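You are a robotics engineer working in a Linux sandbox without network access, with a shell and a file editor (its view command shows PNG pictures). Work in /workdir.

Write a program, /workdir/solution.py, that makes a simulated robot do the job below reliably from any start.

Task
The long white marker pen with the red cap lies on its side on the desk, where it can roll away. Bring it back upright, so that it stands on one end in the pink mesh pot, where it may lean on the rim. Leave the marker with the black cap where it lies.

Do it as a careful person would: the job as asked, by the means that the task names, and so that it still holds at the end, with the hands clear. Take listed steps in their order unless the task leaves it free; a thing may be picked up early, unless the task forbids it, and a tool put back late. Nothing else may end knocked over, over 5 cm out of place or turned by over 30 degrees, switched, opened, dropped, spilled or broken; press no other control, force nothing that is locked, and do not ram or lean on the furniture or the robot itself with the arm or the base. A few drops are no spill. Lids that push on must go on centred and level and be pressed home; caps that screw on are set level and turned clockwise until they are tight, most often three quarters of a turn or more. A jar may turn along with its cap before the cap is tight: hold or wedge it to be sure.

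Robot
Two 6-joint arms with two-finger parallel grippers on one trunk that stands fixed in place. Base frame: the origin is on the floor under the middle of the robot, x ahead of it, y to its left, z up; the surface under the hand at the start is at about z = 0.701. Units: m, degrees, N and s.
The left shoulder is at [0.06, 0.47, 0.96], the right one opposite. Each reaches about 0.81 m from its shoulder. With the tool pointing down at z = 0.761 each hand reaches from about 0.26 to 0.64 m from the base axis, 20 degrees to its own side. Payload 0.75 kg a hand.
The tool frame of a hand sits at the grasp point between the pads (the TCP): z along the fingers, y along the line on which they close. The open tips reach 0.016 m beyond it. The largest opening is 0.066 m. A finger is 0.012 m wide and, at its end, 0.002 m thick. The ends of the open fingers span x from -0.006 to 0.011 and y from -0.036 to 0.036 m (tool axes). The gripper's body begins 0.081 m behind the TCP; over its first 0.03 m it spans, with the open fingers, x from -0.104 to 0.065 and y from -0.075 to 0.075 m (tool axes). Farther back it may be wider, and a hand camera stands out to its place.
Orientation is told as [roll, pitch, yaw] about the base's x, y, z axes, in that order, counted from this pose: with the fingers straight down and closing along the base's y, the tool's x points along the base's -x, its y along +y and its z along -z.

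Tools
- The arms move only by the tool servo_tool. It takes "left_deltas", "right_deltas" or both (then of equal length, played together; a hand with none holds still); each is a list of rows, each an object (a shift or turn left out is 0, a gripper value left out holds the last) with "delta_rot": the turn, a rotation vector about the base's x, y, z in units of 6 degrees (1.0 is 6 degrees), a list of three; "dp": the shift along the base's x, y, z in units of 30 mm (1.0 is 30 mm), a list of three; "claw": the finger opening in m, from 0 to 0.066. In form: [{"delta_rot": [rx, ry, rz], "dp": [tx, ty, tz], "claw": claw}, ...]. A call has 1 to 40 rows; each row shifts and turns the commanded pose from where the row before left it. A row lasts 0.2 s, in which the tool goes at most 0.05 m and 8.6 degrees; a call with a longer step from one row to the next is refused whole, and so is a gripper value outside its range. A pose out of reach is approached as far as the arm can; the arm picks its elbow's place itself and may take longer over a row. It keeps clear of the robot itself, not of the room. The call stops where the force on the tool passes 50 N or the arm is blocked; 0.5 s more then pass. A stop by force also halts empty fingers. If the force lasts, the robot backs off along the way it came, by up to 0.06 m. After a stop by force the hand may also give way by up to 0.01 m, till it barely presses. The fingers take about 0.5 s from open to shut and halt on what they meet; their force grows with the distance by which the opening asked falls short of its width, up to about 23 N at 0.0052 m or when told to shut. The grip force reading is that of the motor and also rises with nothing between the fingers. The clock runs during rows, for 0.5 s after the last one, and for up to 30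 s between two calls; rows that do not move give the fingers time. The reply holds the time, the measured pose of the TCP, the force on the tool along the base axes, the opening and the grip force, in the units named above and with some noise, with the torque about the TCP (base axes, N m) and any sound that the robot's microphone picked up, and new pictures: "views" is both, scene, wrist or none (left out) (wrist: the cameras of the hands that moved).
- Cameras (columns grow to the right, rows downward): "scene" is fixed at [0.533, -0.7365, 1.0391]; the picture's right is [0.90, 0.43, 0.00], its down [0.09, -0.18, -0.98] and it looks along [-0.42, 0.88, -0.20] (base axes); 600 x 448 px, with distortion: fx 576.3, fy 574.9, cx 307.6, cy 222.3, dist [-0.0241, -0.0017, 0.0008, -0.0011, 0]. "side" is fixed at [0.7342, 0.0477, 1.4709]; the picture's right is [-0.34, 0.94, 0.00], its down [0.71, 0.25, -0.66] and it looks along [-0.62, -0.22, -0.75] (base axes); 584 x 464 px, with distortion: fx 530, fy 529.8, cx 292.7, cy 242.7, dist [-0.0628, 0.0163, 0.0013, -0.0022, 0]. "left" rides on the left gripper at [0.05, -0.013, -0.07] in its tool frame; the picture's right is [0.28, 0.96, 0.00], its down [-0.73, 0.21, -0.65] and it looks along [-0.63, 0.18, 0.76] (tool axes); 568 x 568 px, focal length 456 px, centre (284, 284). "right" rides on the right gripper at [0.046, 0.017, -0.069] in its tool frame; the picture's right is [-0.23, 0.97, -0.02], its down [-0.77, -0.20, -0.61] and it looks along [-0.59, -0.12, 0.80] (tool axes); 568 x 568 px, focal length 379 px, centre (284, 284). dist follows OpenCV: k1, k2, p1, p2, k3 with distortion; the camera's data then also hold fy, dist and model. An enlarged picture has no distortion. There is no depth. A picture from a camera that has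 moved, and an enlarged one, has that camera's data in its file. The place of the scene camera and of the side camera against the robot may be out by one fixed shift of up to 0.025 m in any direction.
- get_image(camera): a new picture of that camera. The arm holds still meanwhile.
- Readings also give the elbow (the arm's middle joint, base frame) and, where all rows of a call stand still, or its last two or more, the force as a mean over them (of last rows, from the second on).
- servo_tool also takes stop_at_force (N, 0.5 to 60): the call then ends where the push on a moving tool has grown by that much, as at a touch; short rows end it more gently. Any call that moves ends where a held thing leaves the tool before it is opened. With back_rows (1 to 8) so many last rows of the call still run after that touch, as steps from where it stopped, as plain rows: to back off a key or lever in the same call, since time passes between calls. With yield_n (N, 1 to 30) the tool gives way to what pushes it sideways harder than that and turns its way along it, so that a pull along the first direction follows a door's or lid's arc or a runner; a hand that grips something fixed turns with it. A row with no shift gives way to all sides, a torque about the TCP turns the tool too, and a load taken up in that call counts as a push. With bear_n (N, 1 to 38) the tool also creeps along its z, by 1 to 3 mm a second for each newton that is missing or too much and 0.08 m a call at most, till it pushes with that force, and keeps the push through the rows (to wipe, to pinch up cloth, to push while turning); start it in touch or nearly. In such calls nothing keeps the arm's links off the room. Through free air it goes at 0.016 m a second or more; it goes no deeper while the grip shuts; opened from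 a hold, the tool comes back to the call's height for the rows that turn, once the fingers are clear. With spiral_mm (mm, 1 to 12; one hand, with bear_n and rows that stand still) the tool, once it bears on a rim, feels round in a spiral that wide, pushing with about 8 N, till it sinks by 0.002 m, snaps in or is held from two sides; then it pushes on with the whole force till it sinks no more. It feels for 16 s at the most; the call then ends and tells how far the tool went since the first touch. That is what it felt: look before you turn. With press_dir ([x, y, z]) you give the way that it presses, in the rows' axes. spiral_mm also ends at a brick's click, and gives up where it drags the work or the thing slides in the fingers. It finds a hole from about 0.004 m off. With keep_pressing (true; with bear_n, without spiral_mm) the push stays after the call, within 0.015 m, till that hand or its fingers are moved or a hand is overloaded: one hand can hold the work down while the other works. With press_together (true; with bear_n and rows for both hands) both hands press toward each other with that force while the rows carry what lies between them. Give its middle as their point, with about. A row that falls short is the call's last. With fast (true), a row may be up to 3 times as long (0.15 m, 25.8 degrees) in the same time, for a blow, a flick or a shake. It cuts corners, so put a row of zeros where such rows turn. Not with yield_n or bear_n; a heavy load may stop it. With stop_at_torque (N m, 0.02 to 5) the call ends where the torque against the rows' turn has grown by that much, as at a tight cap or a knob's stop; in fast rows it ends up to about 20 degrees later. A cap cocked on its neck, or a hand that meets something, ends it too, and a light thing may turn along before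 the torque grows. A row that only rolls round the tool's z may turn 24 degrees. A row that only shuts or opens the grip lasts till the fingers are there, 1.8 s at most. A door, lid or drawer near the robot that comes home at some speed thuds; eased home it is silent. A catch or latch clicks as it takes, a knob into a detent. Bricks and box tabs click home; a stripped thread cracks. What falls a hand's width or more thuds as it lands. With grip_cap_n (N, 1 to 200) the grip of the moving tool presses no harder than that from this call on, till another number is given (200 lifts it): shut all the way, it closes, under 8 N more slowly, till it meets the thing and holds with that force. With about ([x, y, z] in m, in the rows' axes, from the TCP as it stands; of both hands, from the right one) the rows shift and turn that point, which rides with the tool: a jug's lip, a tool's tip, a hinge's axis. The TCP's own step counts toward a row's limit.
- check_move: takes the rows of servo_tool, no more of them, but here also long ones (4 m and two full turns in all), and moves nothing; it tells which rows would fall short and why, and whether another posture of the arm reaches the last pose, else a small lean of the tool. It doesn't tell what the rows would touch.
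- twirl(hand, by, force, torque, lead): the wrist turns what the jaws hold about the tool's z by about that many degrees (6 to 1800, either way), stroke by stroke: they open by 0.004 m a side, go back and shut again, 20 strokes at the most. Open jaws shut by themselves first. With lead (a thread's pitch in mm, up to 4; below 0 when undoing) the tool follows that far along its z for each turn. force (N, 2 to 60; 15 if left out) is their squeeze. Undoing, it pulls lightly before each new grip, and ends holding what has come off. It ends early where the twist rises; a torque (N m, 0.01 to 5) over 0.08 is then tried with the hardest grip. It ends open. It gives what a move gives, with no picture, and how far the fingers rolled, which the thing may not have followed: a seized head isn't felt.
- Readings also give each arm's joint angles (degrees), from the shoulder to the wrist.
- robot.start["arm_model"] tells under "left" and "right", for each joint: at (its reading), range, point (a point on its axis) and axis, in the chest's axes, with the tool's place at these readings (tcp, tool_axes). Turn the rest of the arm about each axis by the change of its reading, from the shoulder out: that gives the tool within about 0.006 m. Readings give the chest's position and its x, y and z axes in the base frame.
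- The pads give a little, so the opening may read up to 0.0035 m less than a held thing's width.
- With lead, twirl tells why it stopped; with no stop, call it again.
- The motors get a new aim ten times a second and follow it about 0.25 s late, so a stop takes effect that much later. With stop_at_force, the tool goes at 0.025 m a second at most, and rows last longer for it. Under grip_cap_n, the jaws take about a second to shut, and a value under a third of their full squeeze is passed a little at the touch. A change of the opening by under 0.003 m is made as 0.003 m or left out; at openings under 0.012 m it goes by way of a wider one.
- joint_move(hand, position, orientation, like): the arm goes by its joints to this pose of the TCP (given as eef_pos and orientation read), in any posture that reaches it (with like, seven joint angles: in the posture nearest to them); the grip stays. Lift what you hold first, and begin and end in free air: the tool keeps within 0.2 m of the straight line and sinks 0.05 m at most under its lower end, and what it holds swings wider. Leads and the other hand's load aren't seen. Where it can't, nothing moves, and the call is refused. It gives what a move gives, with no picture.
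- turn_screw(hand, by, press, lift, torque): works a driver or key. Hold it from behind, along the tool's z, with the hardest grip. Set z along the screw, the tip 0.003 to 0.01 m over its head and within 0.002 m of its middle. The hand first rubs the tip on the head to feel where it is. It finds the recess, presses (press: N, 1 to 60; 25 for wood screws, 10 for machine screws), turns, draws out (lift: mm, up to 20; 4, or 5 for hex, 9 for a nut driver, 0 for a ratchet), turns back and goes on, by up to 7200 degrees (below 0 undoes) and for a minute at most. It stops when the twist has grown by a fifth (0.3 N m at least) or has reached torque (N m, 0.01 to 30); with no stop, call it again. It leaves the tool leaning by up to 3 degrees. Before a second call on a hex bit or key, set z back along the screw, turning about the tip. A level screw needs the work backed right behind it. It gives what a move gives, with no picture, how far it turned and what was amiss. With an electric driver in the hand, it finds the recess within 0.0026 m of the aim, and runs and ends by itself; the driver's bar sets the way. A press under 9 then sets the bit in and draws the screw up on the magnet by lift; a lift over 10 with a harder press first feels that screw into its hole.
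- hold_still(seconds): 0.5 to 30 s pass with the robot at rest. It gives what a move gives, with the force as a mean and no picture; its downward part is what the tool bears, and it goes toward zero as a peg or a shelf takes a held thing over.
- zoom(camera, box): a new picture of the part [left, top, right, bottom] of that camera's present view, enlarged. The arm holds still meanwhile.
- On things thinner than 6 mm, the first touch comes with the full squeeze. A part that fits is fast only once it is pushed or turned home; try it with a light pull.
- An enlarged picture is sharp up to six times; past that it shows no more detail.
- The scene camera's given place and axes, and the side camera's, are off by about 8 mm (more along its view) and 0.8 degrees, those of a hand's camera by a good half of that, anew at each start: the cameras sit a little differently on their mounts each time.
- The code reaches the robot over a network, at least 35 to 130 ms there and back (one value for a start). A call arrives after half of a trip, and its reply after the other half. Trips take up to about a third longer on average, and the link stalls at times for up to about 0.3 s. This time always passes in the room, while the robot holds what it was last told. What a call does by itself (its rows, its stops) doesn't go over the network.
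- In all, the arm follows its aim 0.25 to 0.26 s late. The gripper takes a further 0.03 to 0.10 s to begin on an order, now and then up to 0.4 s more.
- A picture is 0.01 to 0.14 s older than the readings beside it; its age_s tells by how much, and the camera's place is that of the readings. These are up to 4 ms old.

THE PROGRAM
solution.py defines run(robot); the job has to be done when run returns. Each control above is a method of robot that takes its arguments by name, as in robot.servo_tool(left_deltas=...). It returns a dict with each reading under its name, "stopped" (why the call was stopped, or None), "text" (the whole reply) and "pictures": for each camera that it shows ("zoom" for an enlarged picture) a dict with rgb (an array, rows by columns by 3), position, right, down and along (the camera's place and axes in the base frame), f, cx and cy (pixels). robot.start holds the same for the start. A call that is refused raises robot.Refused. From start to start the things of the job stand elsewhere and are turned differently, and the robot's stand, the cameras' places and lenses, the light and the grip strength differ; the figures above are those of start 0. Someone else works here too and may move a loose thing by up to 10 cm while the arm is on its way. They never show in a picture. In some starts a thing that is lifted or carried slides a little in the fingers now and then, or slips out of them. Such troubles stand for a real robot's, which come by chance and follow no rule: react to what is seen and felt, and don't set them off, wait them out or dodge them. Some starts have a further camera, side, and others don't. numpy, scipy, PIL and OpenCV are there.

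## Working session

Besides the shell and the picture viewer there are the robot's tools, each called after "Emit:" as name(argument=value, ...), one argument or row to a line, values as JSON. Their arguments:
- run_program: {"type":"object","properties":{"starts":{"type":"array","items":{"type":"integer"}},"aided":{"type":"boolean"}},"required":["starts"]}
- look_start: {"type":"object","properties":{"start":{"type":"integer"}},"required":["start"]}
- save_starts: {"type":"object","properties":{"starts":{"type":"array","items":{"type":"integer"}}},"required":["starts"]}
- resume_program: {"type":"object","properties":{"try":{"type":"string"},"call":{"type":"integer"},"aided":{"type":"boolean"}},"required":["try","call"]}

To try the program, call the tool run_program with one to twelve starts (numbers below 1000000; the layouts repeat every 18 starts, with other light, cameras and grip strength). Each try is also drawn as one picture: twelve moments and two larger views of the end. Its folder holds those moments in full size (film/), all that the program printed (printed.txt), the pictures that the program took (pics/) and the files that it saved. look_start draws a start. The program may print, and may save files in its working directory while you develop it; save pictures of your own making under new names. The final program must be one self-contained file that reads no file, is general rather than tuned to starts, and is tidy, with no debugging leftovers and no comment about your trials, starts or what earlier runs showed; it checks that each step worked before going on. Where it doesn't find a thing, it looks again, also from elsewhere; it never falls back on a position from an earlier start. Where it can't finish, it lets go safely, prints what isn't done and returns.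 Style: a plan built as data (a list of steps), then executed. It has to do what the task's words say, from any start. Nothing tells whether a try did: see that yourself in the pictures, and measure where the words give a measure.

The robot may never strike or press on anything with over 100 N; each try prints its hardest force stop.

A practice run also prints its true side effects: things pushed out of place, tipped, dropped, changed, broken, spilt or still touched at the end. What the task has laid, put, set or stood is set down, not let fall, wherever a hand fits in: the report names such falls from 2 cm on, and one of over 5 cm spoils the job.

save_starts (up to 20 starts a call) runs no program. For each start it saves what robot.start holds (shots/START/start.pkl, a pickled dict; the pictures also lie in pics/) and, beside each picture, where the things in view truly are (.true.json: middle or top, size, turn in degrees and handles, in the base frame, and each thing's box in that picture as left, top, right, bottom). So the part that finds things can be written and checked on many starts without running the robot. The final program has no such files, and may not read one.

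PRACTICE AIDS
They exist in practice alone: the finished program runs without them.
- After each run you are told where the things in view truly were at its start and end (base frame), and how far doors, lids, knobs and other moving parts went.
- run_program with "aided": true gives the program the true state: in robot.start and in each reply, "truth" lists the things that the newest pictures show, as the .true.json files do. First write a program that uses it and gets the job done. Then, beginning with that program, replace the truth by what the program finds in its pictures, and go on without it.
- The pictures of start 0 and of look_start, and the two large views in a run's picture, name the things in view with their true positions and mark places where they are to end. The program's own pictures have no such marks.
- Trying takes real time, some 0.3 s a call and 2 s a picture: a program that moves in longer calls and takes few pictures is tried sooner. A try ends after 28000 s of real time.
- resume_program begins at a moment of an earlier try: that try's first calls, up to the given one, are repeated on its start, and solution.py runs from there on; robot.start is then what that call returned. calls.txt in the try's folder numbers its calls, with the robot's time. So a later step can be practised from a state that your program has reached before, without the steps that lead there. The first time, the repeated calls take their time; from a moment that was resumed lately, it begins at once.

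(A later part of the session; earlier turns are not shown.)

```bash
    grip, calibration = world.grip, world.calibration
    held = Thing('held', grip.held_ends(*calibration.true_pose(grip.arm), calibration.length))
    marker, pot = world.look([Guess(MARKER, 'held', held.middle, (0.03,) * 3, held.axis, 0.0, 0.25)],
                             [pot_near(world.pot.middle, NEARBY)])
    check_held(world)
    if marker:
        place, axes = calibration.true_pose(grip.arm)
        free, gripped = (marker.ends[::grip.end] - place) @ axes
        world.grip = replace(grip, tip=free, way=unit(free - gripped))
    return marker, pot


NEARBY = (0.13, 0.13, 0.015)
LOOKOUTS = [((0.42, 0.11), (0.42, -0.11)), ((0.4, -0.02), (0.38, -0.3)), ((0.45, 0.3), (0.4, 0.02)),
            ((0.58, 0.16), (0.55, -0.16)), ((0.5, 0.45), (0.48, -0.45))]


# ---------------------------------------------------------------- steps

def travel(world, arm, goal, claw=None):
    """Takes an arm to a posture and checks that it got there."""
    arm.follow(route(world, arm, goal), 0.028 if world.grip else 0.035, claw)
    place, axes = arm.forward(goal)[:2]
    if np.linalg.norm(place - arm.place) > 0.05 or np.linalg.norm(turn_vector(axes @ arm.axes.T)) > 0.2:
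        arm.aim = arm.place, arm.axes
        raise Setback(f'the {arm.name} hand did not get where it was sent')


def steer(world, arm, place, axes):
    """Moves the hand's true pose, as far as it is known, to the given one."""
    true_place, true_axes = world.calibration.true_pose(arm)
    arm.shift(place - true_place, turn_vector(axes @ true_axes.T))


def holds_marker(world, arm):
    return 0.07 < arm.width / world.calibration.length < 0.19


def check_held(world):
    if not holds_marker(world, world.grip.arm):
        raise Setback('the marker is not between the fingers')


def survey(world):
    """Finds the marker and the pot, from one pair of lookouts after another, and maps the rest."""
    calibration = world.calibration

    def marker_guesses(pot_sightings):
        guesses = [lying_near(middle, anywhere)]
        if pot_sightings and world.pot:
            inside = np.mean([s.middle(calibration.length) for s in pot_sightings], 0) + 0.15 * calibration.length * UP
            guesses += [Guess(MARKER, 'potted', inside, (0.03,) * 3, pole, 0.0, 0.35) for pole in (UP, -UP)]
        return guesses

    for targets in LOOKOUTS:
        middle = np.array([0.43, 0.0, calibration.desk + 0.01])
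        anywhere = (0.35, 0.6, 0.02 if world.pot else 0.07)
        height = calibration.desk + 0.33 if world.pot else max(1.1, *(arm.place[2] for arm in world.arms))
        for arm, target in sorted(zip(world.arms, targets), key=lambda entry: entry[0].place[2]):
            posture = lookout(arm, np.append(target, calibration.desk), height)
            if posture is not None:
                travel(world, arm, posture, WIDE)
        marker, pot = world.look(marker_guesses, [pot_near(middle + 0.04 * UP, anywhere)])
        if marker and pot:
            world.clutter = Clutter(world.views, world.arms, calibration, marker, pot)
            return
    raise Setback('the marker is not to be seen' if pot else 'the pot is not to be seen')


def post_watcher(world, arm, target, busy):
    """Puts the idle hand out of the way, with its camera on the target."""
    posture = watch_post(world, arm, target, busy)
    if posture is not None:
        travel(world, arm, posture)


def hover_over_marker(world, pick):
    travel(world, pick.grip.arm, pick.above, ASTRIDE)


def straddle_marker(world, pick):
    """Brings the open fingers down on both sides of the marker until they touch the desk."""
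    grip, arm, planned = pick.grip, pick.grip.arm, world.marker
    for heights in ((0.055, 0.034), (0.018, 0.008)):
        marker = look_at_lying(world)
        if np.linalg.norm(marker.ends - planned.ends, axis=1).max() > 0.03:
            raise Setback('the marker has moved')
        place, axes = grip.level_pose(marker)
        if heights[0] < 0.03 and np.linalg.norm((place - world.calibration.true_pose(arm)[0]) * FLAT) > 0.014:
            raise Setback('the fingers are not over the marker')
        for height in heights:
            steer(world, arm, place + height * UP, axes)
    if not arm.feel_down(0.03):
        raise Setback('the fingers do not find the desk')
    if world.calibration.true_pose(arm)[0][2] > place[2] + 0.011:
        raise Setback('the fingers stop above the desk')
    world.calibration.touched_desk(arm)


def grip_marker(world, pick):
    """Shuts the fingers and checks by their opening and by sight that they have the marker as planned."""
    pick.grip.arm.set_jaws(0.0)
    world.grip = pick.grip
    try:
        check_held(world)
        if look_at_held(world)[0] is None:
            raise Setback('what the fingers hold is not seen to be the red marker')
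        if abs((world.grip.tip - pick.grip.tip) @ pick.grip.way) > 0.011:
            raise Setback('the fingers have the marker at the wrong place')
    except Setback:
        world.grip = None
        raise


def lift_marker(world):
    world.grip.arm.rise(0.05)
    check_held(world)


def carry_over_pot(world):
    """Turns the marker upright on the way to a place above the pot."""
    arm = world.grip.arm
    placing = nearest_option(pot_options(world, world.grip), arm.posture)
    if placing.cost > TOO_RISKY:
        raise Setback('the hand cannot get over the pot as it holds the marker')
    travel(world, arm, placing.above)
    check_held(world)


def steer_tip(world, height):
    """Steers the upright marker's lower end to a height above the pot's foot, on the pot's axis."""
    grip = world.grip
    closing = world.calibration.true_pose(grip.arm)[1][:, 1]
    steer(world, grip.arm, *grip.tool_pose(world.pot.ends[0] + height * UP, -UP, closing))
    check_held(world)


def tip_from_pot(world):
    """How far the marker's free end is from the pot's axis, and how high above its foot."""
    place, axes = world.calibration.true_pose(world.grip.arm)
    off = place + axes @ world.grip.tip - world.pot.ends[0]
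    return np.hypot(*off[:2]), off[2]


def aim_at_pot(world):
    """Lines the marker up with the pot's mouth until the pictures show it there."""
    rim = POT_HEIGHT * world.calibration.length
    for _ in range(7):
        marker, pot = look_at_held(world)
        aside, height = tip_from_pot(world)
        if marker is None or pot is None:
            continue
        if aside < 0.009 and height < rim + 0.04 and abs(marker.axis[2]) > 0.98:
            return
        if aside > 0.04 or abs(marker.axis[2]) < 0.95:
            world.grip.arm.rise(0.02)
            carry_over_pot(world)
        else:
            steer_tip(world, rim + 0.022)
    raise Setback('the marker is not seen to line up with the pot')


def lower_into_pot(world):
    """Lowers the marker until it stands on the pot's floor."""
    arm, length = world.grip.arm, world.calibration.length
    floor = POT_FLOOR * length
    for stage in range(12):
        height = tip_from_pot(world)[1]
        if height < floor + 0.016:
            break
        goal = max(height - 0.022, floor + 0.009)
        steer_tip(world, goal)
        if stage > 1 and tip_from_pot(world)[1] > height - 0.3 * (height - goal):
            break
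    arm.feel_down(tip_from_pot(world)[1] - floor + 0.008)
    _, pot = look_at_held(world)
    aside, height = tip_from_pot(world)
    if pot is None or aside > POT_RADIUS * length or height > floor + 0.016:
        raise Setback('the marker is not seen to stand on the floor of the pot')


def let_go(world):
    """Opens the fingers and lifts them clear of the marker."""
    arm, world.grip = world.grip.arm, None
    arm.set_jaws(LOOSE)
    if arm.width < LOOSE - 0.008:
        raise Setback('the fingers do not open')
    arm.rise(0.08)


def lay_marker(world, laying):
    """Carries the marker to a resting place and lowers it onto the desk."""
    arm = world.grip.arm
    travel(world, arm, laying.above)
    place, axes = arm.forward(laying.at)[:2]
    resting = Thing('lying', laying.grip.held_ends(place, axes, world.calibration.length))
    look_at_held(world)
    place, axes = world.grip.level_pose(resting)
    for height in (0.05, 0.025, 0.009):
        steer(world, arm, place + height * UP, axes)
    check_held(world)
    if not arm.feel_down(0.03):
        raise Setback('the marker does not come to rest on the desk')


# ---------------------------------------------------------------- the plan

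GOOD_ENOUGH, TOO_RISKY, RELAY_COST = 5.0, 16.0, 1.5


@dataclass
class Step:
    name: str
    action: Callable
    arguments: tuple = ()


def make_plan(world):
    """The steps that stand the marker in the pot or, failing that, lay it where this becomes possible."""
    pot_ways = [(choice, pot_options(world, choice.grip)) for choice in grips(world, (0.52, 0.35), (0.021,))]
    pot_ways = [(choice, options) for choice, options in pot_ways if options]
    pick, goal = direct_way(world, world.marker, pot_ways)
    target = world.pot.ends[1]
    delivery = [Step('carry the marker upright over the pot', carry_over_pot),
                Step('line it up with the pot', aim_at_pot),
                Step('lower it into the pot', lower_into_pot)]
    if pick.cost > GOOD_ENOUGH:
        relay_pick, laying = relay_way(world, pot_ways)
        if relay_pick.cost + RELAY_COST < pick.cost:
            pick, goal = relay_pick, laying
            target = pick.grip.arm.forward(laying.at)[0]
            delivery = [Step('lay the marker within better reach', lay_marker, (laying,))]
    if pick.cost > TOO_RISKY:
        raise Setback('no hand has a clear way to bring the marker to the pot')
    busy = [pick.at, *np.linspace(pick.above, goal.above, 5), goal.at]
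    return [Step('post the idle hand to watch', post_watcher, (world.other(pick.grip.arm), target, busy)),
            Step('bring a hand over the marker', hover_over_marker, (pick,)),
            Step('lower the fingers around it', straddle_marker, (pick,)),
            Step('grip it', grip_marker, (pick,)),
            Step('lift it', lift_marker),
            *delivery,
            Step('let go and lift the hand clear', let_go)]


def execute(world, plan):
    for step in plan:
        try:
            step.action(world, *step.arguments)
        except Setback as setback:
            raise Setback(f'{step.name}: {setback}') from setback


def put_back(world):
    """Lays a marker that is still in the hand on a bare part of the desk."""
    grip = world.grip
    aside, height = tip_from_pot(world)
    length = world.calibration.length
    grip.arm.rise(max(POT_HEIGHT * length + 0.04 - height, 0.02) if aside < length else 0.04)
    options = []
    for cost, place in resting_places(world):
        laying = level_option(world, grip, place)
        if laying.grip:
            options.append(replace(laying, cost=laying.cost + cost))
    laying = nearest_option(options, grip.arm.posture)
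    if laying.grip is None:
        raise Setback('there is no place to lay the marker down')
    lay_marker(world, laying)


def clear_hand(world, arm):
    """Opens an empty hand that is down among the things and lifts it."""
    arm.set_jaws(max(LOOSE, min(arm.width, ASTRIDE)))
    arm.rise(0.08)


def safety_plan(world):
    """The steps that leave both hands empty and above the things."""
    if world.grip and holds_marker(world, world.grip.arm):
        return [Step('lay the marker back on the desk', put_back), Step('let go and lift the hand clear', let_go)]
    world.grip = None
    return [Step(f'lift the {arm.name} hand clear', clear_hand, (arm,))
            for arm in world.arms if arm.place[2] < world.calibration.desk + 0.17]


def is_done(world):
    """Whether the marker was seen standing in the pot."""
    marker, length = world.marker, world.calibration.length
    foot = marker.ends[marker.ends[:, 2].argmin()] - world.pot.ends[0]
    return (marker.state == 'potted' and abs(marker.axis[2]) > 0.7
            and np.hypot(*foot[:2]) < POT_RADIUS * length and foot[2] < 0.25 * length)


def run(robot):
    world, trouble = World(robot), None
    for _ in range(ROUNDS):
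        try:
            execute(world, safety_plan(world) + [Step('survey the desk', survey)])
            if is_done(world):
                print('Done: the red marker stands in the pot.')
                return
            execute(world, make_plan(world))
        except Setback as setback:
            trouble = setback
            print(f'Setback - {setback}')
    try:
        execute(world, safety_plan(world))
    except Setback as setback:
        print(f'Setback - {setback}')
    print(f'Not done: the red marker is not seen to stand in the pot ({trouble}).')
E
cat > dev/trailer.py <<'E'


# ---- development harness
import pickle as _pk, time as _tm
_run = run
_LOG = []
_NOSIDE = False
class _Spy:
    def __init__(s, robot):
        s.r = robot; s.start = dict(robot.start); s.Refused = robot.Refused; s.truth = {}; s.t = 0
        if _NOSIDE: s.start['pictures'] = {k: v for k, v in s.start['pictures'].items() if k != 'side'}
        _LOG.append(('start', {}, s.start))
    def __getattr__(s, name):
        def f(**kw):
            r = getattr(s.r, name)(**kw); _LOG.append((name, kw, r)); s.t = r.get('t', s.t)
            if r.get('pictures') and r.get('truth'): s.truth = r['truth']
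            for l in r['text'].split('\n'):
                if 'reach' in l or 'sound' in l or 'stopped' in l or 'heard' in l: print('   !', s.t, l[:150])
            return r
        return f
def _hook(spy):
    np.set_printoptions(precision=1, suppress=True, linewidth=200)
    look0, loc0, exe0, plan0 = World.look, Calibration.locate, execute, make_plan
    info = {}
    def locate(self, findings, grip):
        before = [list(g) for _, g in findings]
        out = loc0(self, findings, grip)
        info['s'] = ' | '.join(gu.state[:4] + ' ' + ' '.join(f"{s.view.name[:2]}{s.score * 100:.0f}{'' if any(s is x for x in g) else 'X'}" for s in b) for (gu, g), b in zip(findings, before))
        info['f'] = before
        return out
    def look(self, *a, **k):
        info['s'] = ''; info['f'] = []; t0 = _tm.process_time(); m, p = look0(self, *a, **k); c = self.calibration
        txt = f"  look t{spy.t} cpu{_tm.process_time() - t0:.1f} {info['s']}"
        th = spy.truth
        if th:
            txt += f" dL{(c.length - th[1]['size'][2] / POT_HEIGHT) * 1000:.1f} dz{(c.desk - th[1]['foot_top_z'][0]) * 1000:.1f}"
            if m: txt += f" m{(m.middle - th[0]['centre']) * 1000}"
            if p: txt += f" p{(p.middle - th[1]['centre']) * 1000}"
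        else:
            txt += f" L{c.length * 1000:.1f} z{c.desk * 1000:.1f}" + (f" m{m.middle * 1000}" if m else '') + (f" p{p.middle * 1000}" if p else '')
        print(txt, 'eL', np.degrees(c.mean[c.slots['left'][:3]]), 'eR', np.degrees(c.mean[c.slots['right'][:3]]))
        if hasattr(spy.r, 'on_look') and 'on_look' in type(spy.r).__dict__: spy.r.on_look(self, info['f'], m, p)
        return m, p
    def exe(world, plan):
        for st in plan:
            g = world.grip
            print(' step', st.name, spy.t, (f"tip{g.tip * 1000} lean{np.degrees(np.arcsin(g.way[2])):.0f} w{g.arm.width} pot{np.array(tip_from_pot(world)) * 1000}" if g else ''))
            exe0(world, [st])
    def plan(world):
        t0 = _tm.process_time(); p = plan0(world)
        for st in p:
            if st.action is straddle_marker:
                k = st.arguments[0]; print(f" PLAN {k.grip.arm.name} end{k.grip.end} way{k.grip.way} tip{k.grip.tip * 1000} cost{k.cost:.1f} steps{len(p)} cpu{_tm.process_time() - t0:.1f}")
        return p
    World.look, Calibration.locate = look, locate
    globals().update(execute=exe, make_plan=plan)
def run(robot):
    import contextlib, io, os
    spy = _Spy(robot); _hook(spy)
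    if 'on_look' in type(robot).__dict__: return _run(spy)
    buf = io.StringIO()
    try:
        with contextlib.redirect_stdout(buf): _run(spy)
    finally:
        _pk.dump(_LOG, open('log.pkl', 'wb')); open('trace.txt', 'w').write(buf.getvalue())
        print('\n'.join(l[:110] for l in buf.getvalue().split('\n') if l[:1] not in ' '))
E
cat > dev/build.sh <<'E'
#!/bin/bash
cd /workdir; cat src/*.py > dev/final.py; cat src/*.py dev/trailer.py > dev/lib.py
case "$1" in final) cp dev/final.py solution.py;; noside) sed 's/^_NOSIDE = False/_NOSIDE = True/' dev/lib.py > solution.py;; *) cp dev/lib.py solution.py;; esac
python3 -c "import ast;ast.parse(open('solution.py').read())"
E
chmod +x dev/build.sh; dev/build.sh; df -h /workdir | tail -1
```

```text
hold_still ['stopped', 'text', 't', 'left_eef_pos', 'left_orientation', 'left_ft_force', 'left_mean force', 'left_wrist_torque', 'left_width', 'left_gripper_force', 'left_joint angles', 'left_elbow', 'right_eef_pos', 'right_orientation', 'right_ft_force', 'right_mean force', 'right_wrist_torque', 'right_width', 'right_gripper_force', 'right_joint angles', 'right_elbow', 'chest position', 'chest axes', 'truth', 'pictures'] t: 8.2|left_eef_pos: [0.357, 0.0701, 1.0139]|left_orientation: [-0.4, 28.7, 0.5]
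get_image ['stopped', 'text', 'taken', 'truth', 'pictures'] taken
hold_still ['stopped', 'text', 't', 'left_eef_pos', 'left_orientation', 'left_ft_force', 'left_mean force', 'left_wrist_torque', 'left_width', 'left_gripper_force', 'left_joint angles', 'left_elbow', 'right_eef_pos', 'right_orientation', 'right_ft_force', 'right_mean force', 'right_wrist_torque', 'right_width', 'right_gripper_force', 'right_joint angles', 'right_elbow', 'chest position', 'chest axes', 'truth', 'pictures'] t: 66.3|left_eef_pos: [0.4121, 0.0396, 0.7413]|left_orientation: [1.0, -5.0, -0.
/dev/vda        252G  2.0G   80G   3% /
```

Emit:
run_program(
  starts=[4],
  aided=true,
)

```text
start 4: the program ran to its end; ended at 67 s after 76 calls; force stops 0; side effects: none; picture: runs/007_start4/film.png
truly, at the start (base frame, m): marker pen middle [0.451, 0.259, 0.816], turned -46.0 degrees; pen pot middle [0.486, -0.006, 0.862], turned 162.0 degrees; marker pen middle [0.548, 0.125, 0.816], turned -90.0 degrees; star gift tag middle [0.504, -0.458, 0.807], turned -117.0 degrees; glue stick middle [0.585, 0.34, 0.854], turned 64.0 degrees; leaf gift tag middle [0.522, -0.541, 0.807], turned -47.0 degrees
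truly, at the end (base frame, m): marker pen middle [0.491, -0.004, 0.888], turned -31.0 degrees; pen pot middle [0.486, -0.006, 0.862], turned 162.0 degrees; glue stick middle [0.585, 0.34, 0.854], turned 64.0 degrees; cream mount board blank middle [0.539, -0.217, 0.807], turned -136.0 degrees
truly, parts that move: plotter front door turns from 0 (shut) to 106 (open) degrees: -0 at the start, -0 to -0 on the way, -0 at the end; plotter start button slides from 0 (shut) to 2 (open) mm: -0 at the start, -0 to -0 on the way, -0 at the end; plotter power button slides from 0 (shut) to 2 (open) mm: -0 at the start, -0 to -0 on the way, -0 at the end; plotter unload button slides from 0 (shut) to 2 (open) mm: -0 at the start, -0 to -0 on the way, -0 at the end
Done: the red marker stands in the pot.
```

```bash
cd /workdir && ls && wc -l src/* && cat dev/build.sh && cat src/a_head.py src/b_arm.py
```

```text
dev
pics
runs
shots
solution.py
src
start0
   96 src/a_head.py
  128 src/b_arm.py
  315 src/c_vis.py
  252 src/d_belief.py
  187 src/e_plan.py
  329 src/f_steps.py
 1307 total
#!/bin/bash
cd /workdir; cat src/*.py > dev/final.py; cat src/*.py dev/trailer.py > dev/lib.py
case "$1" in final) cp dev/final.py solution.py;; noside) sed 's/^_NOSIDE = False/_NOSIDE = True/' dev/lib.py > solution.py;; *) cp dev/lib.py solution.py;; esac
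python3 -c "import ast;ast.parse(open('solution.py').read())"
"""Stands the red-capped marker upright in the pink mesh pot.

Each round surveys the desk, builds a plan (a list of steps) and executes it. Every step checks
its own result; after a setback the hands are made safe and the next round starts from what is seen.
Lengths are in metres and angles in radians, in the base frame, unless stated otherwise.
"""
import itertools
from dataclasses import dataclass, replace
from typing import Callable

import cv2
import numpy as np
from scipy import ndimage
from scipy.optimize import least_squares
from scipy.spatial.transform import Rotation

UP = np.array([0.0, 0.0, 1.0])
FLAT = np.array([1.0, 1.0, 0.0])
ROUNDS = 12

# Shapes, in marker lengths. The marker's axis runs from its plug (0) to its cap (1).
PLUG_END, BARREL_END, CAP_START = 0.063, 0.615, 0.63
PLUG_RADIUS, BARREL_RADIUS, CAP_RADIUS = 0.054, 0.059, 0.066
POT_RADIUS, POT_HEIGHT, POT_WALL = 0.295, 0.727, 0.025
POT_RIM, POT_FOOT, POT_FLOOR = 0.045, 0.06, 0.032

# The hand as balls (x, y, z, radius) in the tool frame; a finger's y counts from its pad.
FINGER_BALLS = [(0.002, 0.003, 0.008, 0.008), (0, 0.007, -0.01, 0.013),
                (0, 0.012, -0.032, 0.02), (0, 0.015, -0.055, 0.028)]
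BODY_BALLS = [(x, y, -0.085, 0.022) for x in (-0.02, 0.02) for y in (-0.055, 0, 0.055)] + [
    (0.052, 0.013, -0.075, 0.018), (0.052, -0.013, -0.075, 0.018), (-0.093, 0, -0.122, 0.032),
    (-0.05, 0, -0.125, 0.02), (0, 0, -0.115, 0.035), (0, 0, -0.16, 0.035), (0, 0, -0.2, 0.04)]
FINGER_TIP = np.array([[-0.004, 0, 0.016], [0.009, 0, 0.016]])
FINGER_ROOT = np.array([[x, y, -0.05] for x in (-0.028, 0.028) for y in (0.002, 0.03)])
WIDE, ASTRIDE, LOOSE = 0.066, 0.05, 0.042

# The beam that carries the arms: its front edge, its middle height and half its thickness.
BEAM_FRONT, BEAM_HEIGHT, BEAM_HALF = 0.18, 0.803, 0.03


class Setback(Exception):
    """A step did not have the result that it was meant to have."""


# ---------------------------------------------------------------- geometry

def unit(v):
    return v / (np.linalg.norm(v, axis=-1, keepdims=True) + 1e-12)


def ramp(value, low, high):
    return np.clip((value - low) / (high - low), 0.0, 1.0)


def heading(angle):
    return np.array([np.cos(angle), np.sin(angle), 0.0])


def headings(count):
    return [heading(angle) for angle in np.linspace(0, 2 * np.pi, count, endpoint=False)]


def angle_between(a, b):
    return np.arccos(np.clip(a @ b, -1.0, 1.0))


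def turn(vector):
    return cv2.Rodrigues(np.asarray(vector, float))[0]


def turn_vector(matrix):
    return Rotation.from_matrix(matrix).as_rotvec()


def about_y(angle):
    c, s = np.cos(angle), np.sin(angle)
    return np.array([[c, 0, s], [0, 1, 0], [-s, 0, c]])


def about_z(angle):
    c, s = np.cos(angle), np.sin(angle)
    return np.array([[c, -s, 0], [s, c, 0], [0, 0, 1]])


def frame(first, second=None):
    """Right-handed axes (columns) along the first direction and as near as can be to the second."""
    if second is None:
        second = np.eye(3)[np.abs(first).argmin()]
    second = unit(second - (second @ first) * first)
    return np.column_stack([first, second, np.cross(first, second)])


def tool_axes(orientation):
    return Rotation.from_euler('xyz', orientation, degrees=True).as_matrix() @ np.diag([-1.0, 1.0, -1.0])


# ---------------------------------------------------------------- arms

class Arm:
    """One arm: its kinematics, its latest readings and its moves."""

    JOINTS = [0, 1, 3, 4, 5, 6]

    def __init__(self, robot, name):
        self.robot, self.name = robot, name
        model, chest = robot.start['arm_model'][name], np.array(robot.start['chest position'])
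        self.shoulder, elbow, wrist = np.array(model['point'])[[1, 3, 5]] + chest
        self.upper, self.fore = np.linalg.norm(elbow - self.shoulder), np.linalg.norm(wrist - elbow)
        self.hand = np.linalg.norm(model['tcp'] + chest - wrist)
        mirror = np.sign(model['axis'][0][2])
        self.signs = np.array([mirror, 1, 1, mirror, 1, mirror])
        self.limits = np.sort(np.radians(model['range'])[self.JOINTS] * self.signs[:, None], axis=1)
        posture, out = np.radians(model['at'])[self.JOINTS] * self.signs, elbow - self.shoulder
        self.crook = np.arctan2(out @ heading(posture[0]), out[2]) - posture[1]
        self.read(robot.start)
        self.aim = self.place, self.axes

    def read(self, reply):
        self.place = np.array(reply[self.name + '_eef_pos'], float)
        self.axes = tool_axes(reply[self.name + '_orientation'])
        self.posture = np.radians(reply[self.name + '_joint angles'])[self.JOINTS] * self.signs
        self.width = reply[self.name + '_width']

    def forward(self, q):
        """The tool's place and axes, the elbow and the wrist in a posture."""
        waist = about_z(q[0])
        elbow = self.shoulder + self.upper * (waist @ about_y(q[1] + self.crook))[:, 2]
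        fore = waist @ about_y(q[1] + q[2])
        wrist = elbow + self.fore * fore[:, 2]
        axes = fore @ about_z(q[3]) @ about_y(q[4]) @ about_z(q[5])
        return wrist + self.hand * axes[:, 2], axes, elbow, wrist

    def inverse(self, place, axes, spare=0.07):
        """The posture for a tool pose, or None where a joint would have less than spare left."""
        wrist = place - self.hand * axes[:, 2] - self.shoulder
        cosine = (wrist @ wrist - self.upper ** 2 - self.fore ** 2) / (2 * self.upper * self.fore)
        if abs(cosine) >= np.cos(6 * spare):
            return None
        bend, waist = np.arccos(cosine), np.arctan2(wrist[1], wrist[0])
        lean = (np.arctan2(np.hypot(*wrist[:2]), wrist[2])
                - np.arctan2(self.fore * np.sin(bend), self.upper + self.fore * cosine))
        rest = (about_z(waist) @ about_y(lean + bend)).T @ axes
        q = np.array([waist, lean - self.crook, bend + self.crook, np.arctan2(rest[1, 2], rest[0, 2]),
                      np.arccos(np.clip(rest[2, 2], -1, 1)), np.arctan2(rest[2, 1], -rest[2, 0])])
        return q if self.room(q) > spare else None

    def room(self, q):
        """How far the joints are from their ends, a straight wrist counting as an end."""
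        return min((q - self.limits[:, 0]).min(), (self.limits[:, 1] - q).min(), q[4] - 0.25)

    def balls(self, q, width):
        """Centres and radii of balls that cover fingers (tips first), hand and forearm."""
        place, axes, elbow, wrist = self.forward(q)
        hand = np.array([(x, side * (width / 2 + y), z, radius) for x, y, z, radius in FINGER_BALLS
                         for side in (1, -1)] + BODY_BALLS)
        forearm = wrist + np.outer(np.arange(1, 7) / 6, elbow - wrist)
        return np.vstack([place + hand[:, :3] @ axes.T, forearm]), np.append(hand[:, 3], np.full(6, 0.04))

    def play(self, poses, claw=None):
        """Leads the commanded pose through the given poses, one row each."""
        rows = []
        for place, axes in poses:
            rows.append({'dp': ((place - self.aim[0]) / 0.03).tolist(),
                         'delta_rot': (np.degrees(turn_vector(axes @ self.aim[1].T)) / 6).tolist()})
            self.aim = place, axes
        if claw is not None:
            rows[0]['claw'] = claw
        for first in range(0, len(rows), 40):
            try:
                reply = self.robot.servo_tool(**{self.name + '_deltas': rows[first:first + 40]})
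            except self.robot.Refused as refusal:
                self.aim = self.place, self.axes
                raise Setback(f'a move was refused: {refusal}') from refusal
            self.read(reply)
            if reply['stopped'] or 'out of reach' in reply['text']:
                self.aim = self.place, self.axes
            if reply['stopped']:
                raise Setback(reply['stopped'])

    def shift(self, offset, twist=np.zeros(3), pace=0.02):
        """Moves the commanded pose along a straight line."""
        count = int(max(np.linalg.norm(offset) / pace, np.linalg.norm(twist) / 0.1)) + 1
        place, axes = self.aim
        self.play([(place + part * offset, turn(part * twist) @ axes) for part in np.arange(1, count + 1) / count])

    def follow(self, postures, pace=0.035, claw=None):
        """Goes by the joints through the given postures, shedding the lag of the soft joints on the way."""
        poses = []
        for start, end in itertools.pairwise([self.posture] + postures):
            for count in itertools.count(int(np.abs(end - start).max() / 0.17) + 2):
                leg = [self.forward(q)[:2] for q in np.linspace(start, end, count + 1)]
                if all(np.linalg.norm(b[0] - a[0]) < pace and np.linalg.norm(turn_vector(b[1] @ a[1].T)) < 0.125
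                       for a, b in itertools.pairwise(leg)):
                    break
            poses += leg[1:]
        lag, twist = self.aim[0] - self.place, turn_vector(self.aim[1] @ self.axes.T)
        poses += poses[-1:] * (int(max(np.linalg.norm(lag) / 0.01, np.linalg.norm(twist) / 0.02)) + 1 - len(poses))
        left = np.linspace(1, 0, len(poses) + 1)[1:]
        self.play([(place + part * lag, turn(part * twist) @ axes) for (place, axes), part in zip(poses, left)], claw)

    def set_jaws(self, opening):
        self.play([self.aim] * 3, opening)

    def feel_down(self, depth):
        """Sinks in small steps until the tool stalls on something, then takes the push off again."""
        lowest = self.place[2] - depth
        while self.place[2] > lowest:
            before = self.place[2]
            self.shift(-0.003 * UP)
            if before - self.place[2] < 0.0008:
                self.shift(0.007 * UP)
                return True
        return False

    def rise(self, height):
        """Lifts the tool by a height as read, making up for the joints' friction."""
        goal = self.place[2] + height
        for _ in range(3):
            self.shift((goal - self.place[2] + 0.015) * UP)
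            if self.place[2] > goal - 0.015:
                return
        raise Setback(f'the {self.name} hand does not rise')
```

```bash
cd /workdir && cat src/c_vis.py
```

```text
# ---------------------------------------------------------------- pictures

def redness(c):
    return c[..., 0] - np.maximum(c[..., 1], c[..., 2])


def whiteness(c):
    return np.minimum(c[..., 1], c[..., 2])


def pinkness(c):
    return c[..., 0] - c[..., 1]


class View:
    """One picture with its camera's geometry, its colours balanced on the dark desk."""

    def __init__(self, name, picture, desk, arm=None):
        self.name = name
        self.given_place = self.place = np.array(picture['position'], float)
        self.given_axes = self.axes = np.column_stack([picture['right'], picture['down'], picture['along']])
        self.pivot = arm.place if arm else self.place
        self.focal = np.array([picture['f'], picture.get('fy', picture['f'])], np.float32)
        self.centre = np.array([picture['cx'], picture['cy']], np.float32) - 0.5
        self.bulge = float(picture.get('dist', [0.0])[0])
        rgb = np.asarray(picture['rgb'], np.float32)
        self.size = np.array(rgb.shape[1::-1])
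        self.open = np.pad(np.ones(self.size[::-1] - 4, np.uint8), 2)
        if arm:
            self.mask_fingers(arm)
        pixels = self.grid(8)
        colours = rgb[pixels[:, 1], pixels[:, 0]]
        rays = self.rays(pixels) @ self.axes.T
        spots = self.place + rays * (desk - self.place[2]) / np.minimum(rays[:, 2:], -1e-3)
        on_desk = ((np.abs(spots[:, :2] - [0.45, 0]) < [0.35, 0.6]).all(1) & (self.open[pixels[:, 1], pixels[:, 0]] > 0)
                   & (np.ptp(colours, axis=1) < 0.45 * colours.max(1)) & (colours.min(1) < 150))
        tint = np.median(colours[on_desk] if on_desk.sum() > 100 else colours, axis=0) + 5
        self.level = float(tint.mean())
        self.rgb = rgb * (self.level / tint)
        self.blurs = {}

    def mask_fingers(self, arm):
        for side in (1, -1):
            corners = (np.vstack([FINGER_TIP, FINGER_ROOT]) + [0, arm.width / 2, 0]) * [1, side, 1]
            outline = self.pixels(self.local(arm.place + corners @ arm.axes.T))
            cv2.fillConvexPoly(self.open, cv2.convexHull(outline.astype(np.int32)), 0)

    def grid(self, step):
        return np.mgrid[0:self.size[0]:step, 0:self.size[1]:step].reshape(2, -1).T

    def local(self, points):
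        return (points - self.place) @ self.axes

    def pixels(self, points):
        """Where points given in the camera's axes lie in the picture."""
        flat = points[..., :2] / np.maximum(points[..., 2:], 1e-3)
        spread = np.minimum(flat[..., :1] ** 2 + flat[..., 1:] ** 2, 1.0)
        return flat * (1 + self.bulge * spread) * self.focal + self.centre

    def rays(self, pixels):
        flat = (pixels - self.centre) / self.focal
        flat = flat / (1 + self.bulge * (flat ** 2).sum(-1, keepdims=True))
        return unit(np.concatenate([flat, np.ones_like(flat[..., :1])], -1))

    def sample(self, image, points, mode=cv2.INTER_LINEAR):
        """An image's values at a table of points in the camera's axes; zero outside the picture."""
        return cv2.remap(image, np.clip(self.pixels(points), -9, 9999).astype(np.float32), None, mode)

    def shows(self, points):
        return self.sample(self.open, points, cv2.INTER_NEAREST) > 0

    def blurred(self, sigma):
        grade = max(round(2 * np.log2(sigma)), -1)
        if grade not in self.blurs:
            self.blurs[grade] = cv2.GaussianBlur(self.rgb, (0, 0), 2 ** (grade / 2))
        return self.blurs[grade]

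    def edge(self, contrast):
        """How much of an edge a difference in colour is, up to 1."""
        return np.maximum(contrast / (np.abs(contrast) + 10 + 0.3 * self.level), -0.1)

    def red(self, c):
        return ramp(redness(c) / (c[..., 0] + 25), 0.2, 0.42)

    def white(self, c):
        bright = ramp(whiteness(c), 1.2 * min(self.level, 110), 2.0 * min(self.level, 110))
        return bright * ramp(whiteness(c) / (c[..., 0] + 1), 0.5, 0.72)

    def pink(self, c):
        bluish = (c[..., 2] - c[..., 1]) / (np.abs(pinkness(c)) + 10)
        return ramp(pinkness(c) / (c[..., 0] + 25), 0.04, 0.14) * ramp(bluish, -0.5, -0.2)

    def bare(self):
        """Where the picture shows nothing but the dark desk."""
        rgb = self.blurred(1.0)
        return (rgb.mean(2) < 1.6 * self.level) & (np.ptp(rgb, axis=2) < 8 + 0.3 * self.level)


def facing_frames(feet, axes):
    """For each pose three rows: sideways, toward the camera, along the axis."""
    side = unit(np.cross(-feet, axes))
    return np.stack([side, np.cross(axes, side), axes], 1)


def marker_match(view, image, feet, axes, gap):
    """How well a marker in each pose (camera axes, marker lengths) explains the picture."""
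    frames = facing_frames(feet, axes)
    eye = -(frames @ feet[..., None])

    def points(side, toward, along):
        return feet[:, None] + np.stack(np.broadcast_arrays(side, toward, along), -1).astype(np.float32) @ frames

    def edge(quality, inner, outer):
        contrast = quality(view.sample(image, inner)) - quality(view.sample(image, outer))
        return np.where(view.shows(inner) & view.shows(outer), view.edge(contrast), 0.25).mean(1)

    def flanks(quality, radius, along):
        sides, along = np.repeat([1, -1], len(along)), np.tile(along, 2)
        return edge(quality, points(sides * (radius - gap), 0, along), points(sides * (radius + gap), 0, along))

    def across(quality, radius, along, way, is_end=False):
        slant = np.arctan2(way * (eye[:, 2] - along), eye[:, 1])
        half = -np.sign(slant) if is_end else 1
        side, toward = np.array([-0.6, 0, 0.6]), half * np.array([0.8, 1, 0.8])
        out, on = -half * gap * np.sin(slant), way * gap * np.cos(slant)
        return edge(quality, points((radius - out) * side, (radius - out) * toward, along - on),
                    points((radius + out) * side, (radius + out) * toward, along + on))

    def share(likeness, radius, along):
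        spots = points(radius * np.resize([0.4, -0.4], len(along)), 0.9 * radius, along)
        return np.where(view.shows(spots), likeness(view.sample(image, spots)), 0.4).mean(1)

    barrel, cap = np.linspace(0.1, 0.57, 7), np.linspace(0.66, 0.94, 5)
    edges = (3 * flanks(whiteness, BARREL_RADIUS, barrel) + 2 * flanks(redness, CAP_RADIUS, cap)
             + across(whiteness, BARREL_RADIUS, BARREL_END, 1) + across(whiteness, BARREL_RADIUS, PLUG_END, -1)
             + across(redness, CAP_RADIUS, CAP_START, -1) + across(redness, PLUG_RADIUS, 0.0, -1, True)
             + across(redness, 0.88 * CAP_RADIUS, 0.997, 1, True)) / 10
    reds = 0.8 * share(view.red, CAP_RADIUS, cap) + 0.2 * share(view.red, PLUG_RADIUS, np.full(2, 0.03))
    return edges * share(view.white, BARREL_RADIUS, barrel) * np.sqrt(reds)


def pot_match(view, image, feet, axes, gap):
    """How well a pot in each pose (camera axes, marker lengths) explains the picture."""
    frames = facing_frames(feet, axes)
    radial = np.array(headings(20), np.float32) @ frames
    foot, axis = feet[:, None], axes[:, None]
    sight = unit(foot + 0.5 * POT_HEIGHT * axis)
    outward = unit(radial - (radial * sight).sum(-1, keepdims=True) * sight)
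    near = (-(radial * foot).sum(-1, keepdims=True) > POT_RADIUS).astype(np.float32)

    def edge(inner, outer):
        a, b = view.sample(image, inner), view.sample(image, outer)
        contrast = np.maximum(pinkness(a) - pinkness(b), 0.6 * (a[..., 0] - b[..., 0]))
        shown = view.shows(inner) & view.shows(outer)
        return np.where(shown, view.edge(contrast), 0.15).mean(1), np.where(shown, view.pink(a), 0.45).mean(1)

    rim = foot + POT_RADIUS * radial + (POT_HEIGHT - POT_RIM * near) * axis
    mouth = foot + (POT_RADIUS - POT_WALL) * radial + (POT_HEIGHT - POT_RIM * (1 - near)) * axis
    base = foot + POT_RADIUS * radial + POT_FOOT * (1 - near) * axis
    sides = np.repeat([1, -1], 4)[:, None] * frames[:, :1]
    wall = foot + (POT_RADIUS - 0.01) * sides + np.tile(np.linspace(0.15, 0.6, 4), 2)[:, None] * axis
    within = min(gap, 0.5 * POT_WALL) * outward
    parts = [edge(rim - within, rim + gap * outward), edge(mouth + within, mouth - gap * outward),
             edge(base - gap * outward, base + gap * outward), edge(wall - gap * sides, wall + gap * sides)]
    edges, pink = np.tensordot([0.33, 0.22, 0.3, 0.15], parts, 1)
    return edges * ramp(pink, 0.1, 0.6)


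def marker_seeds(view, span):
    """Pixels where red meets white, strongest first; span is a marker's length in pixels."""
    sigma = float(np.clip(0.04 * span, 1.0, 12.0))
    rgb = view.blurred(0.7)
    meeting = cv2.GaussianBlur(view.red(rgb), (0, 0), sigma) * cv2.GaussianBlur(view.white(rgb), (0, 0), sigma)
    rows, columns = np.nonzero((meeting == ndimage.maximum_filter(meeting, int(3 * sigma))) & (meeting > 0.01))
    return np.column_stack([columns, rows])[np.argsort(-meeting[rows, columns])]


def pot_seeds(view, span):
    """Pixels in pink surroundings; span is a marker's length in pixels."""
    pink = cv2.blur(view.pink(view.blurred(1.5)), (int(0.45 * span),) * 2)
    pixels = view.grid(max(int(0.055 * span), 2))
    return pixels[pink[pixels[:, 1], pixels[:, 0]] > 0.25]


@dataclass(frozen=True)
class Shape:
    """How a thing is searched for. Anchors are the places along its axis that seeds may mark."""
    length: float
    match: Callable
    seeds: Callable
    anchors: tuple
    most_seeds: int
    coarse_gap: float
    weak_score: float
    sure_score: float


MARKER = Shape(1.0, marker_match, marker_seeds, (BARREL_END, PLUG_END), 16, 0.035, 0.25, 0.55)
POT = Shape(POT_HEIGHT, pot_match, pot_seeds, (POT_HEIGHT / 2,), 4000, 0.05, 0.24, 0.42)


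@dataclass
class Guess:
    """Where a thing may be: its middle within reach of a place, its axis at an angle to a pole."""
    shape: Shape
    state: str
    middle: np.ndarray
    reach: tuple
    pole: np.ndarray
    angle: float
    play: float

    def directions(self):
        local = [[np.cos(tilt), *(np.sin(tilt) * spoke[:2])]
                 for tilt in self.angle + np.arange(0, 2 * self.play, 0.16)
                 for spoke in headings(int(50 * np.sin(tilt)) + 1)]
        return local @ frame(self.pole).T


@dataclass
class Sighting:
    """A shape fitted to one picture: the ends of its axis, in the camera's axes and marker lengths."""
    view: View
    shape: Shape
    ends: np.ndarray
    score: float

    def axis(self):
        return self.view.axes @ unit(self.ends[1] - self.ends[0])

    def middle(self, length):
        return self.view.place + self.view.axes @ self.ends.mean(0) * length


def first_poses(view, guess, length, doubt):
    """Middles and axes (camera axes, marker lengths) worth trying for a guess."""
    shape, directions = guess.shape, guess.directions() @ view.axes
    distance = np.linalg.norm(guess.middle - view.place)
    rays = view.rays(shape.seeds(view, view.focal[0] * length / distance)) @ view.axes.T
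    factors = np.exp(0.11 * np.arange(-round(doubt / 0.11), round(doubt / 0.11) + 1))
    middles = [view.local(guess.middle) / length + 0 * directions]
    for anchor in shape.anchors:
        offset = anchor - shape.length / 2
        expected = guess.middle + offset * length * np.cos(guess.angle) * guess.pole - view.place
        scaled = rays / guess.reach
        spots = rays * np.maximum(scaled @ (expected / guess.reach) / (scaled ** 2).sum(1), 0.04)[:, None]
        slack = np.add(guess.reach, abs(offset) * length + 0.1 * distance)
        spots = spots[np.linalg.norm((spots - expected) / slack, axis=1) < 1][:shape.most_seeds] @ view.axes / length
        middles.append((spots[:, None, None] * factors[:, None, None] - offset * directions).reshape(-1, 3))
    middles = np.concatenate(middles)
    return middles, np.tile(directions, (len(middles) // len(directions), 1))


def find(view, guess, length, doubt):
    """The fits of a guessed thing to one picture; doubt is the relative doubt about its distance."""
    shape, pole = guess.shape, guess.pole @ view.axes

    def rate(middles, axes, gap, span):
        feet = (middles - shape.length / 2 * axes).astype(np.float32)
        askew = (angle_between(axes, pole) - guess.angle) / guess.play
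        return shape.match(view, view.blurred(gap * span / 2), feet, axes.astype(np.float32), gap) - 0.01 * askew ** 2

    def refine(middle, axis):
        random = np.random.default_rng(0)
        span = view.focal[0] / np.linalg.norm(middle)
        fine = float(np.clip(1.3 / span, 0.008, shape.coarse_gap))
        poses = np.append(middle, axis) + random.normal(size=(200, 6)) * np.repeat([0.03, 0.08], 3)
        poses[:, :3] += np.outer(random.normal(size=200), 0.07 * middle)
        for gap in np.geomspace(shape.coarse_gap, fine, 8).tolist() + [fine] * 5:
            poses[:, 3:] = unit(poses[:, 3:])
            scores = rate(poses[:, :3], poses[:, 3:], gap, span)
            elite = poses[np.argsort(-scores)[:30]]
            mean = elite.mean(0)
            poses = mean + 1.2 * random.normal(size=(200, 30)) @ (elite - mean) / np.sqrt(30)
        # Blur makes a bright thing look a few pixels larger, and so nearer, than it is.
        ends = mean[:3] * (1 + 2.0 / span) + np.outer([-0.5, 0.5], unit(mean[3:])) * shape.length
        return Sighting(view, shape, ends, float(scores.max()))

    middles, axes = first_poses(view, guess, length, doubt)
    span = view.focal[0] / np.median(np.linalg.norm(middles, axis=1))
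    scores = np.concatenate([rate(middles[i:i + 2000], axes[i:i + 2000], shape.coarse_gap, span)
                             for i in range(0, len(axes), 2000)])
    found, least = [], max(0.6 * scores.max(), 0.35 * shape.weak_score)
    while len(found) < 3 and scores.max() > least:
        best = scores.argmax()
        found.append(refine(middles[best], axes[best]))
        scores[np.linalg.norm(np.cross(unit(middles), middles[best]), axis=1) < 0.12] = 0
    return [sighting for sighting in found if sighting.score > shape.weak_score]


def agree(a, b, length, doubt):
    """Whether two sightings can be of the same thing."""
    spread = np.zeros((3, 3))
    for sighting in (a, b):
        sight = sighting.middle(length) - sighting.view.place
        spread += (0.4 * doubt) ** 2 * np.outer(sight, sight) + 0.022 ** 2 * np.eye(3)
    apart = a.middle(length) - b.middle(length)
    return apart @ np.linalg.solve(spread, apart) < 7 and angle_between(a.axis(), b.axis()) < 0.6


def best_supported(views, guesses, length, doubt):
    """The guess that the pictures bear out best and the sightings that agree on it, if convincing."""
    best, most = (None, []), 1.0
    for guess in guesses:
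        found = [find(view, guess, length, doubt) for view in views]
        for leader in itertools.chain(*found):
            fitting = [[s for s in in_view if agree(leader, s, length, doubt)] for in_view in found]
            group = [max(in_view, key=lambda s: s.score) for in_view in fitting if in_view]
            weak, sure = guess.shape.weak_score, guess.shape.sure_score
            support = sum((s.score - weak) / (sure - weak) for s in group)
            if support > most:
                best, most = (guess, group), support
    return best
```

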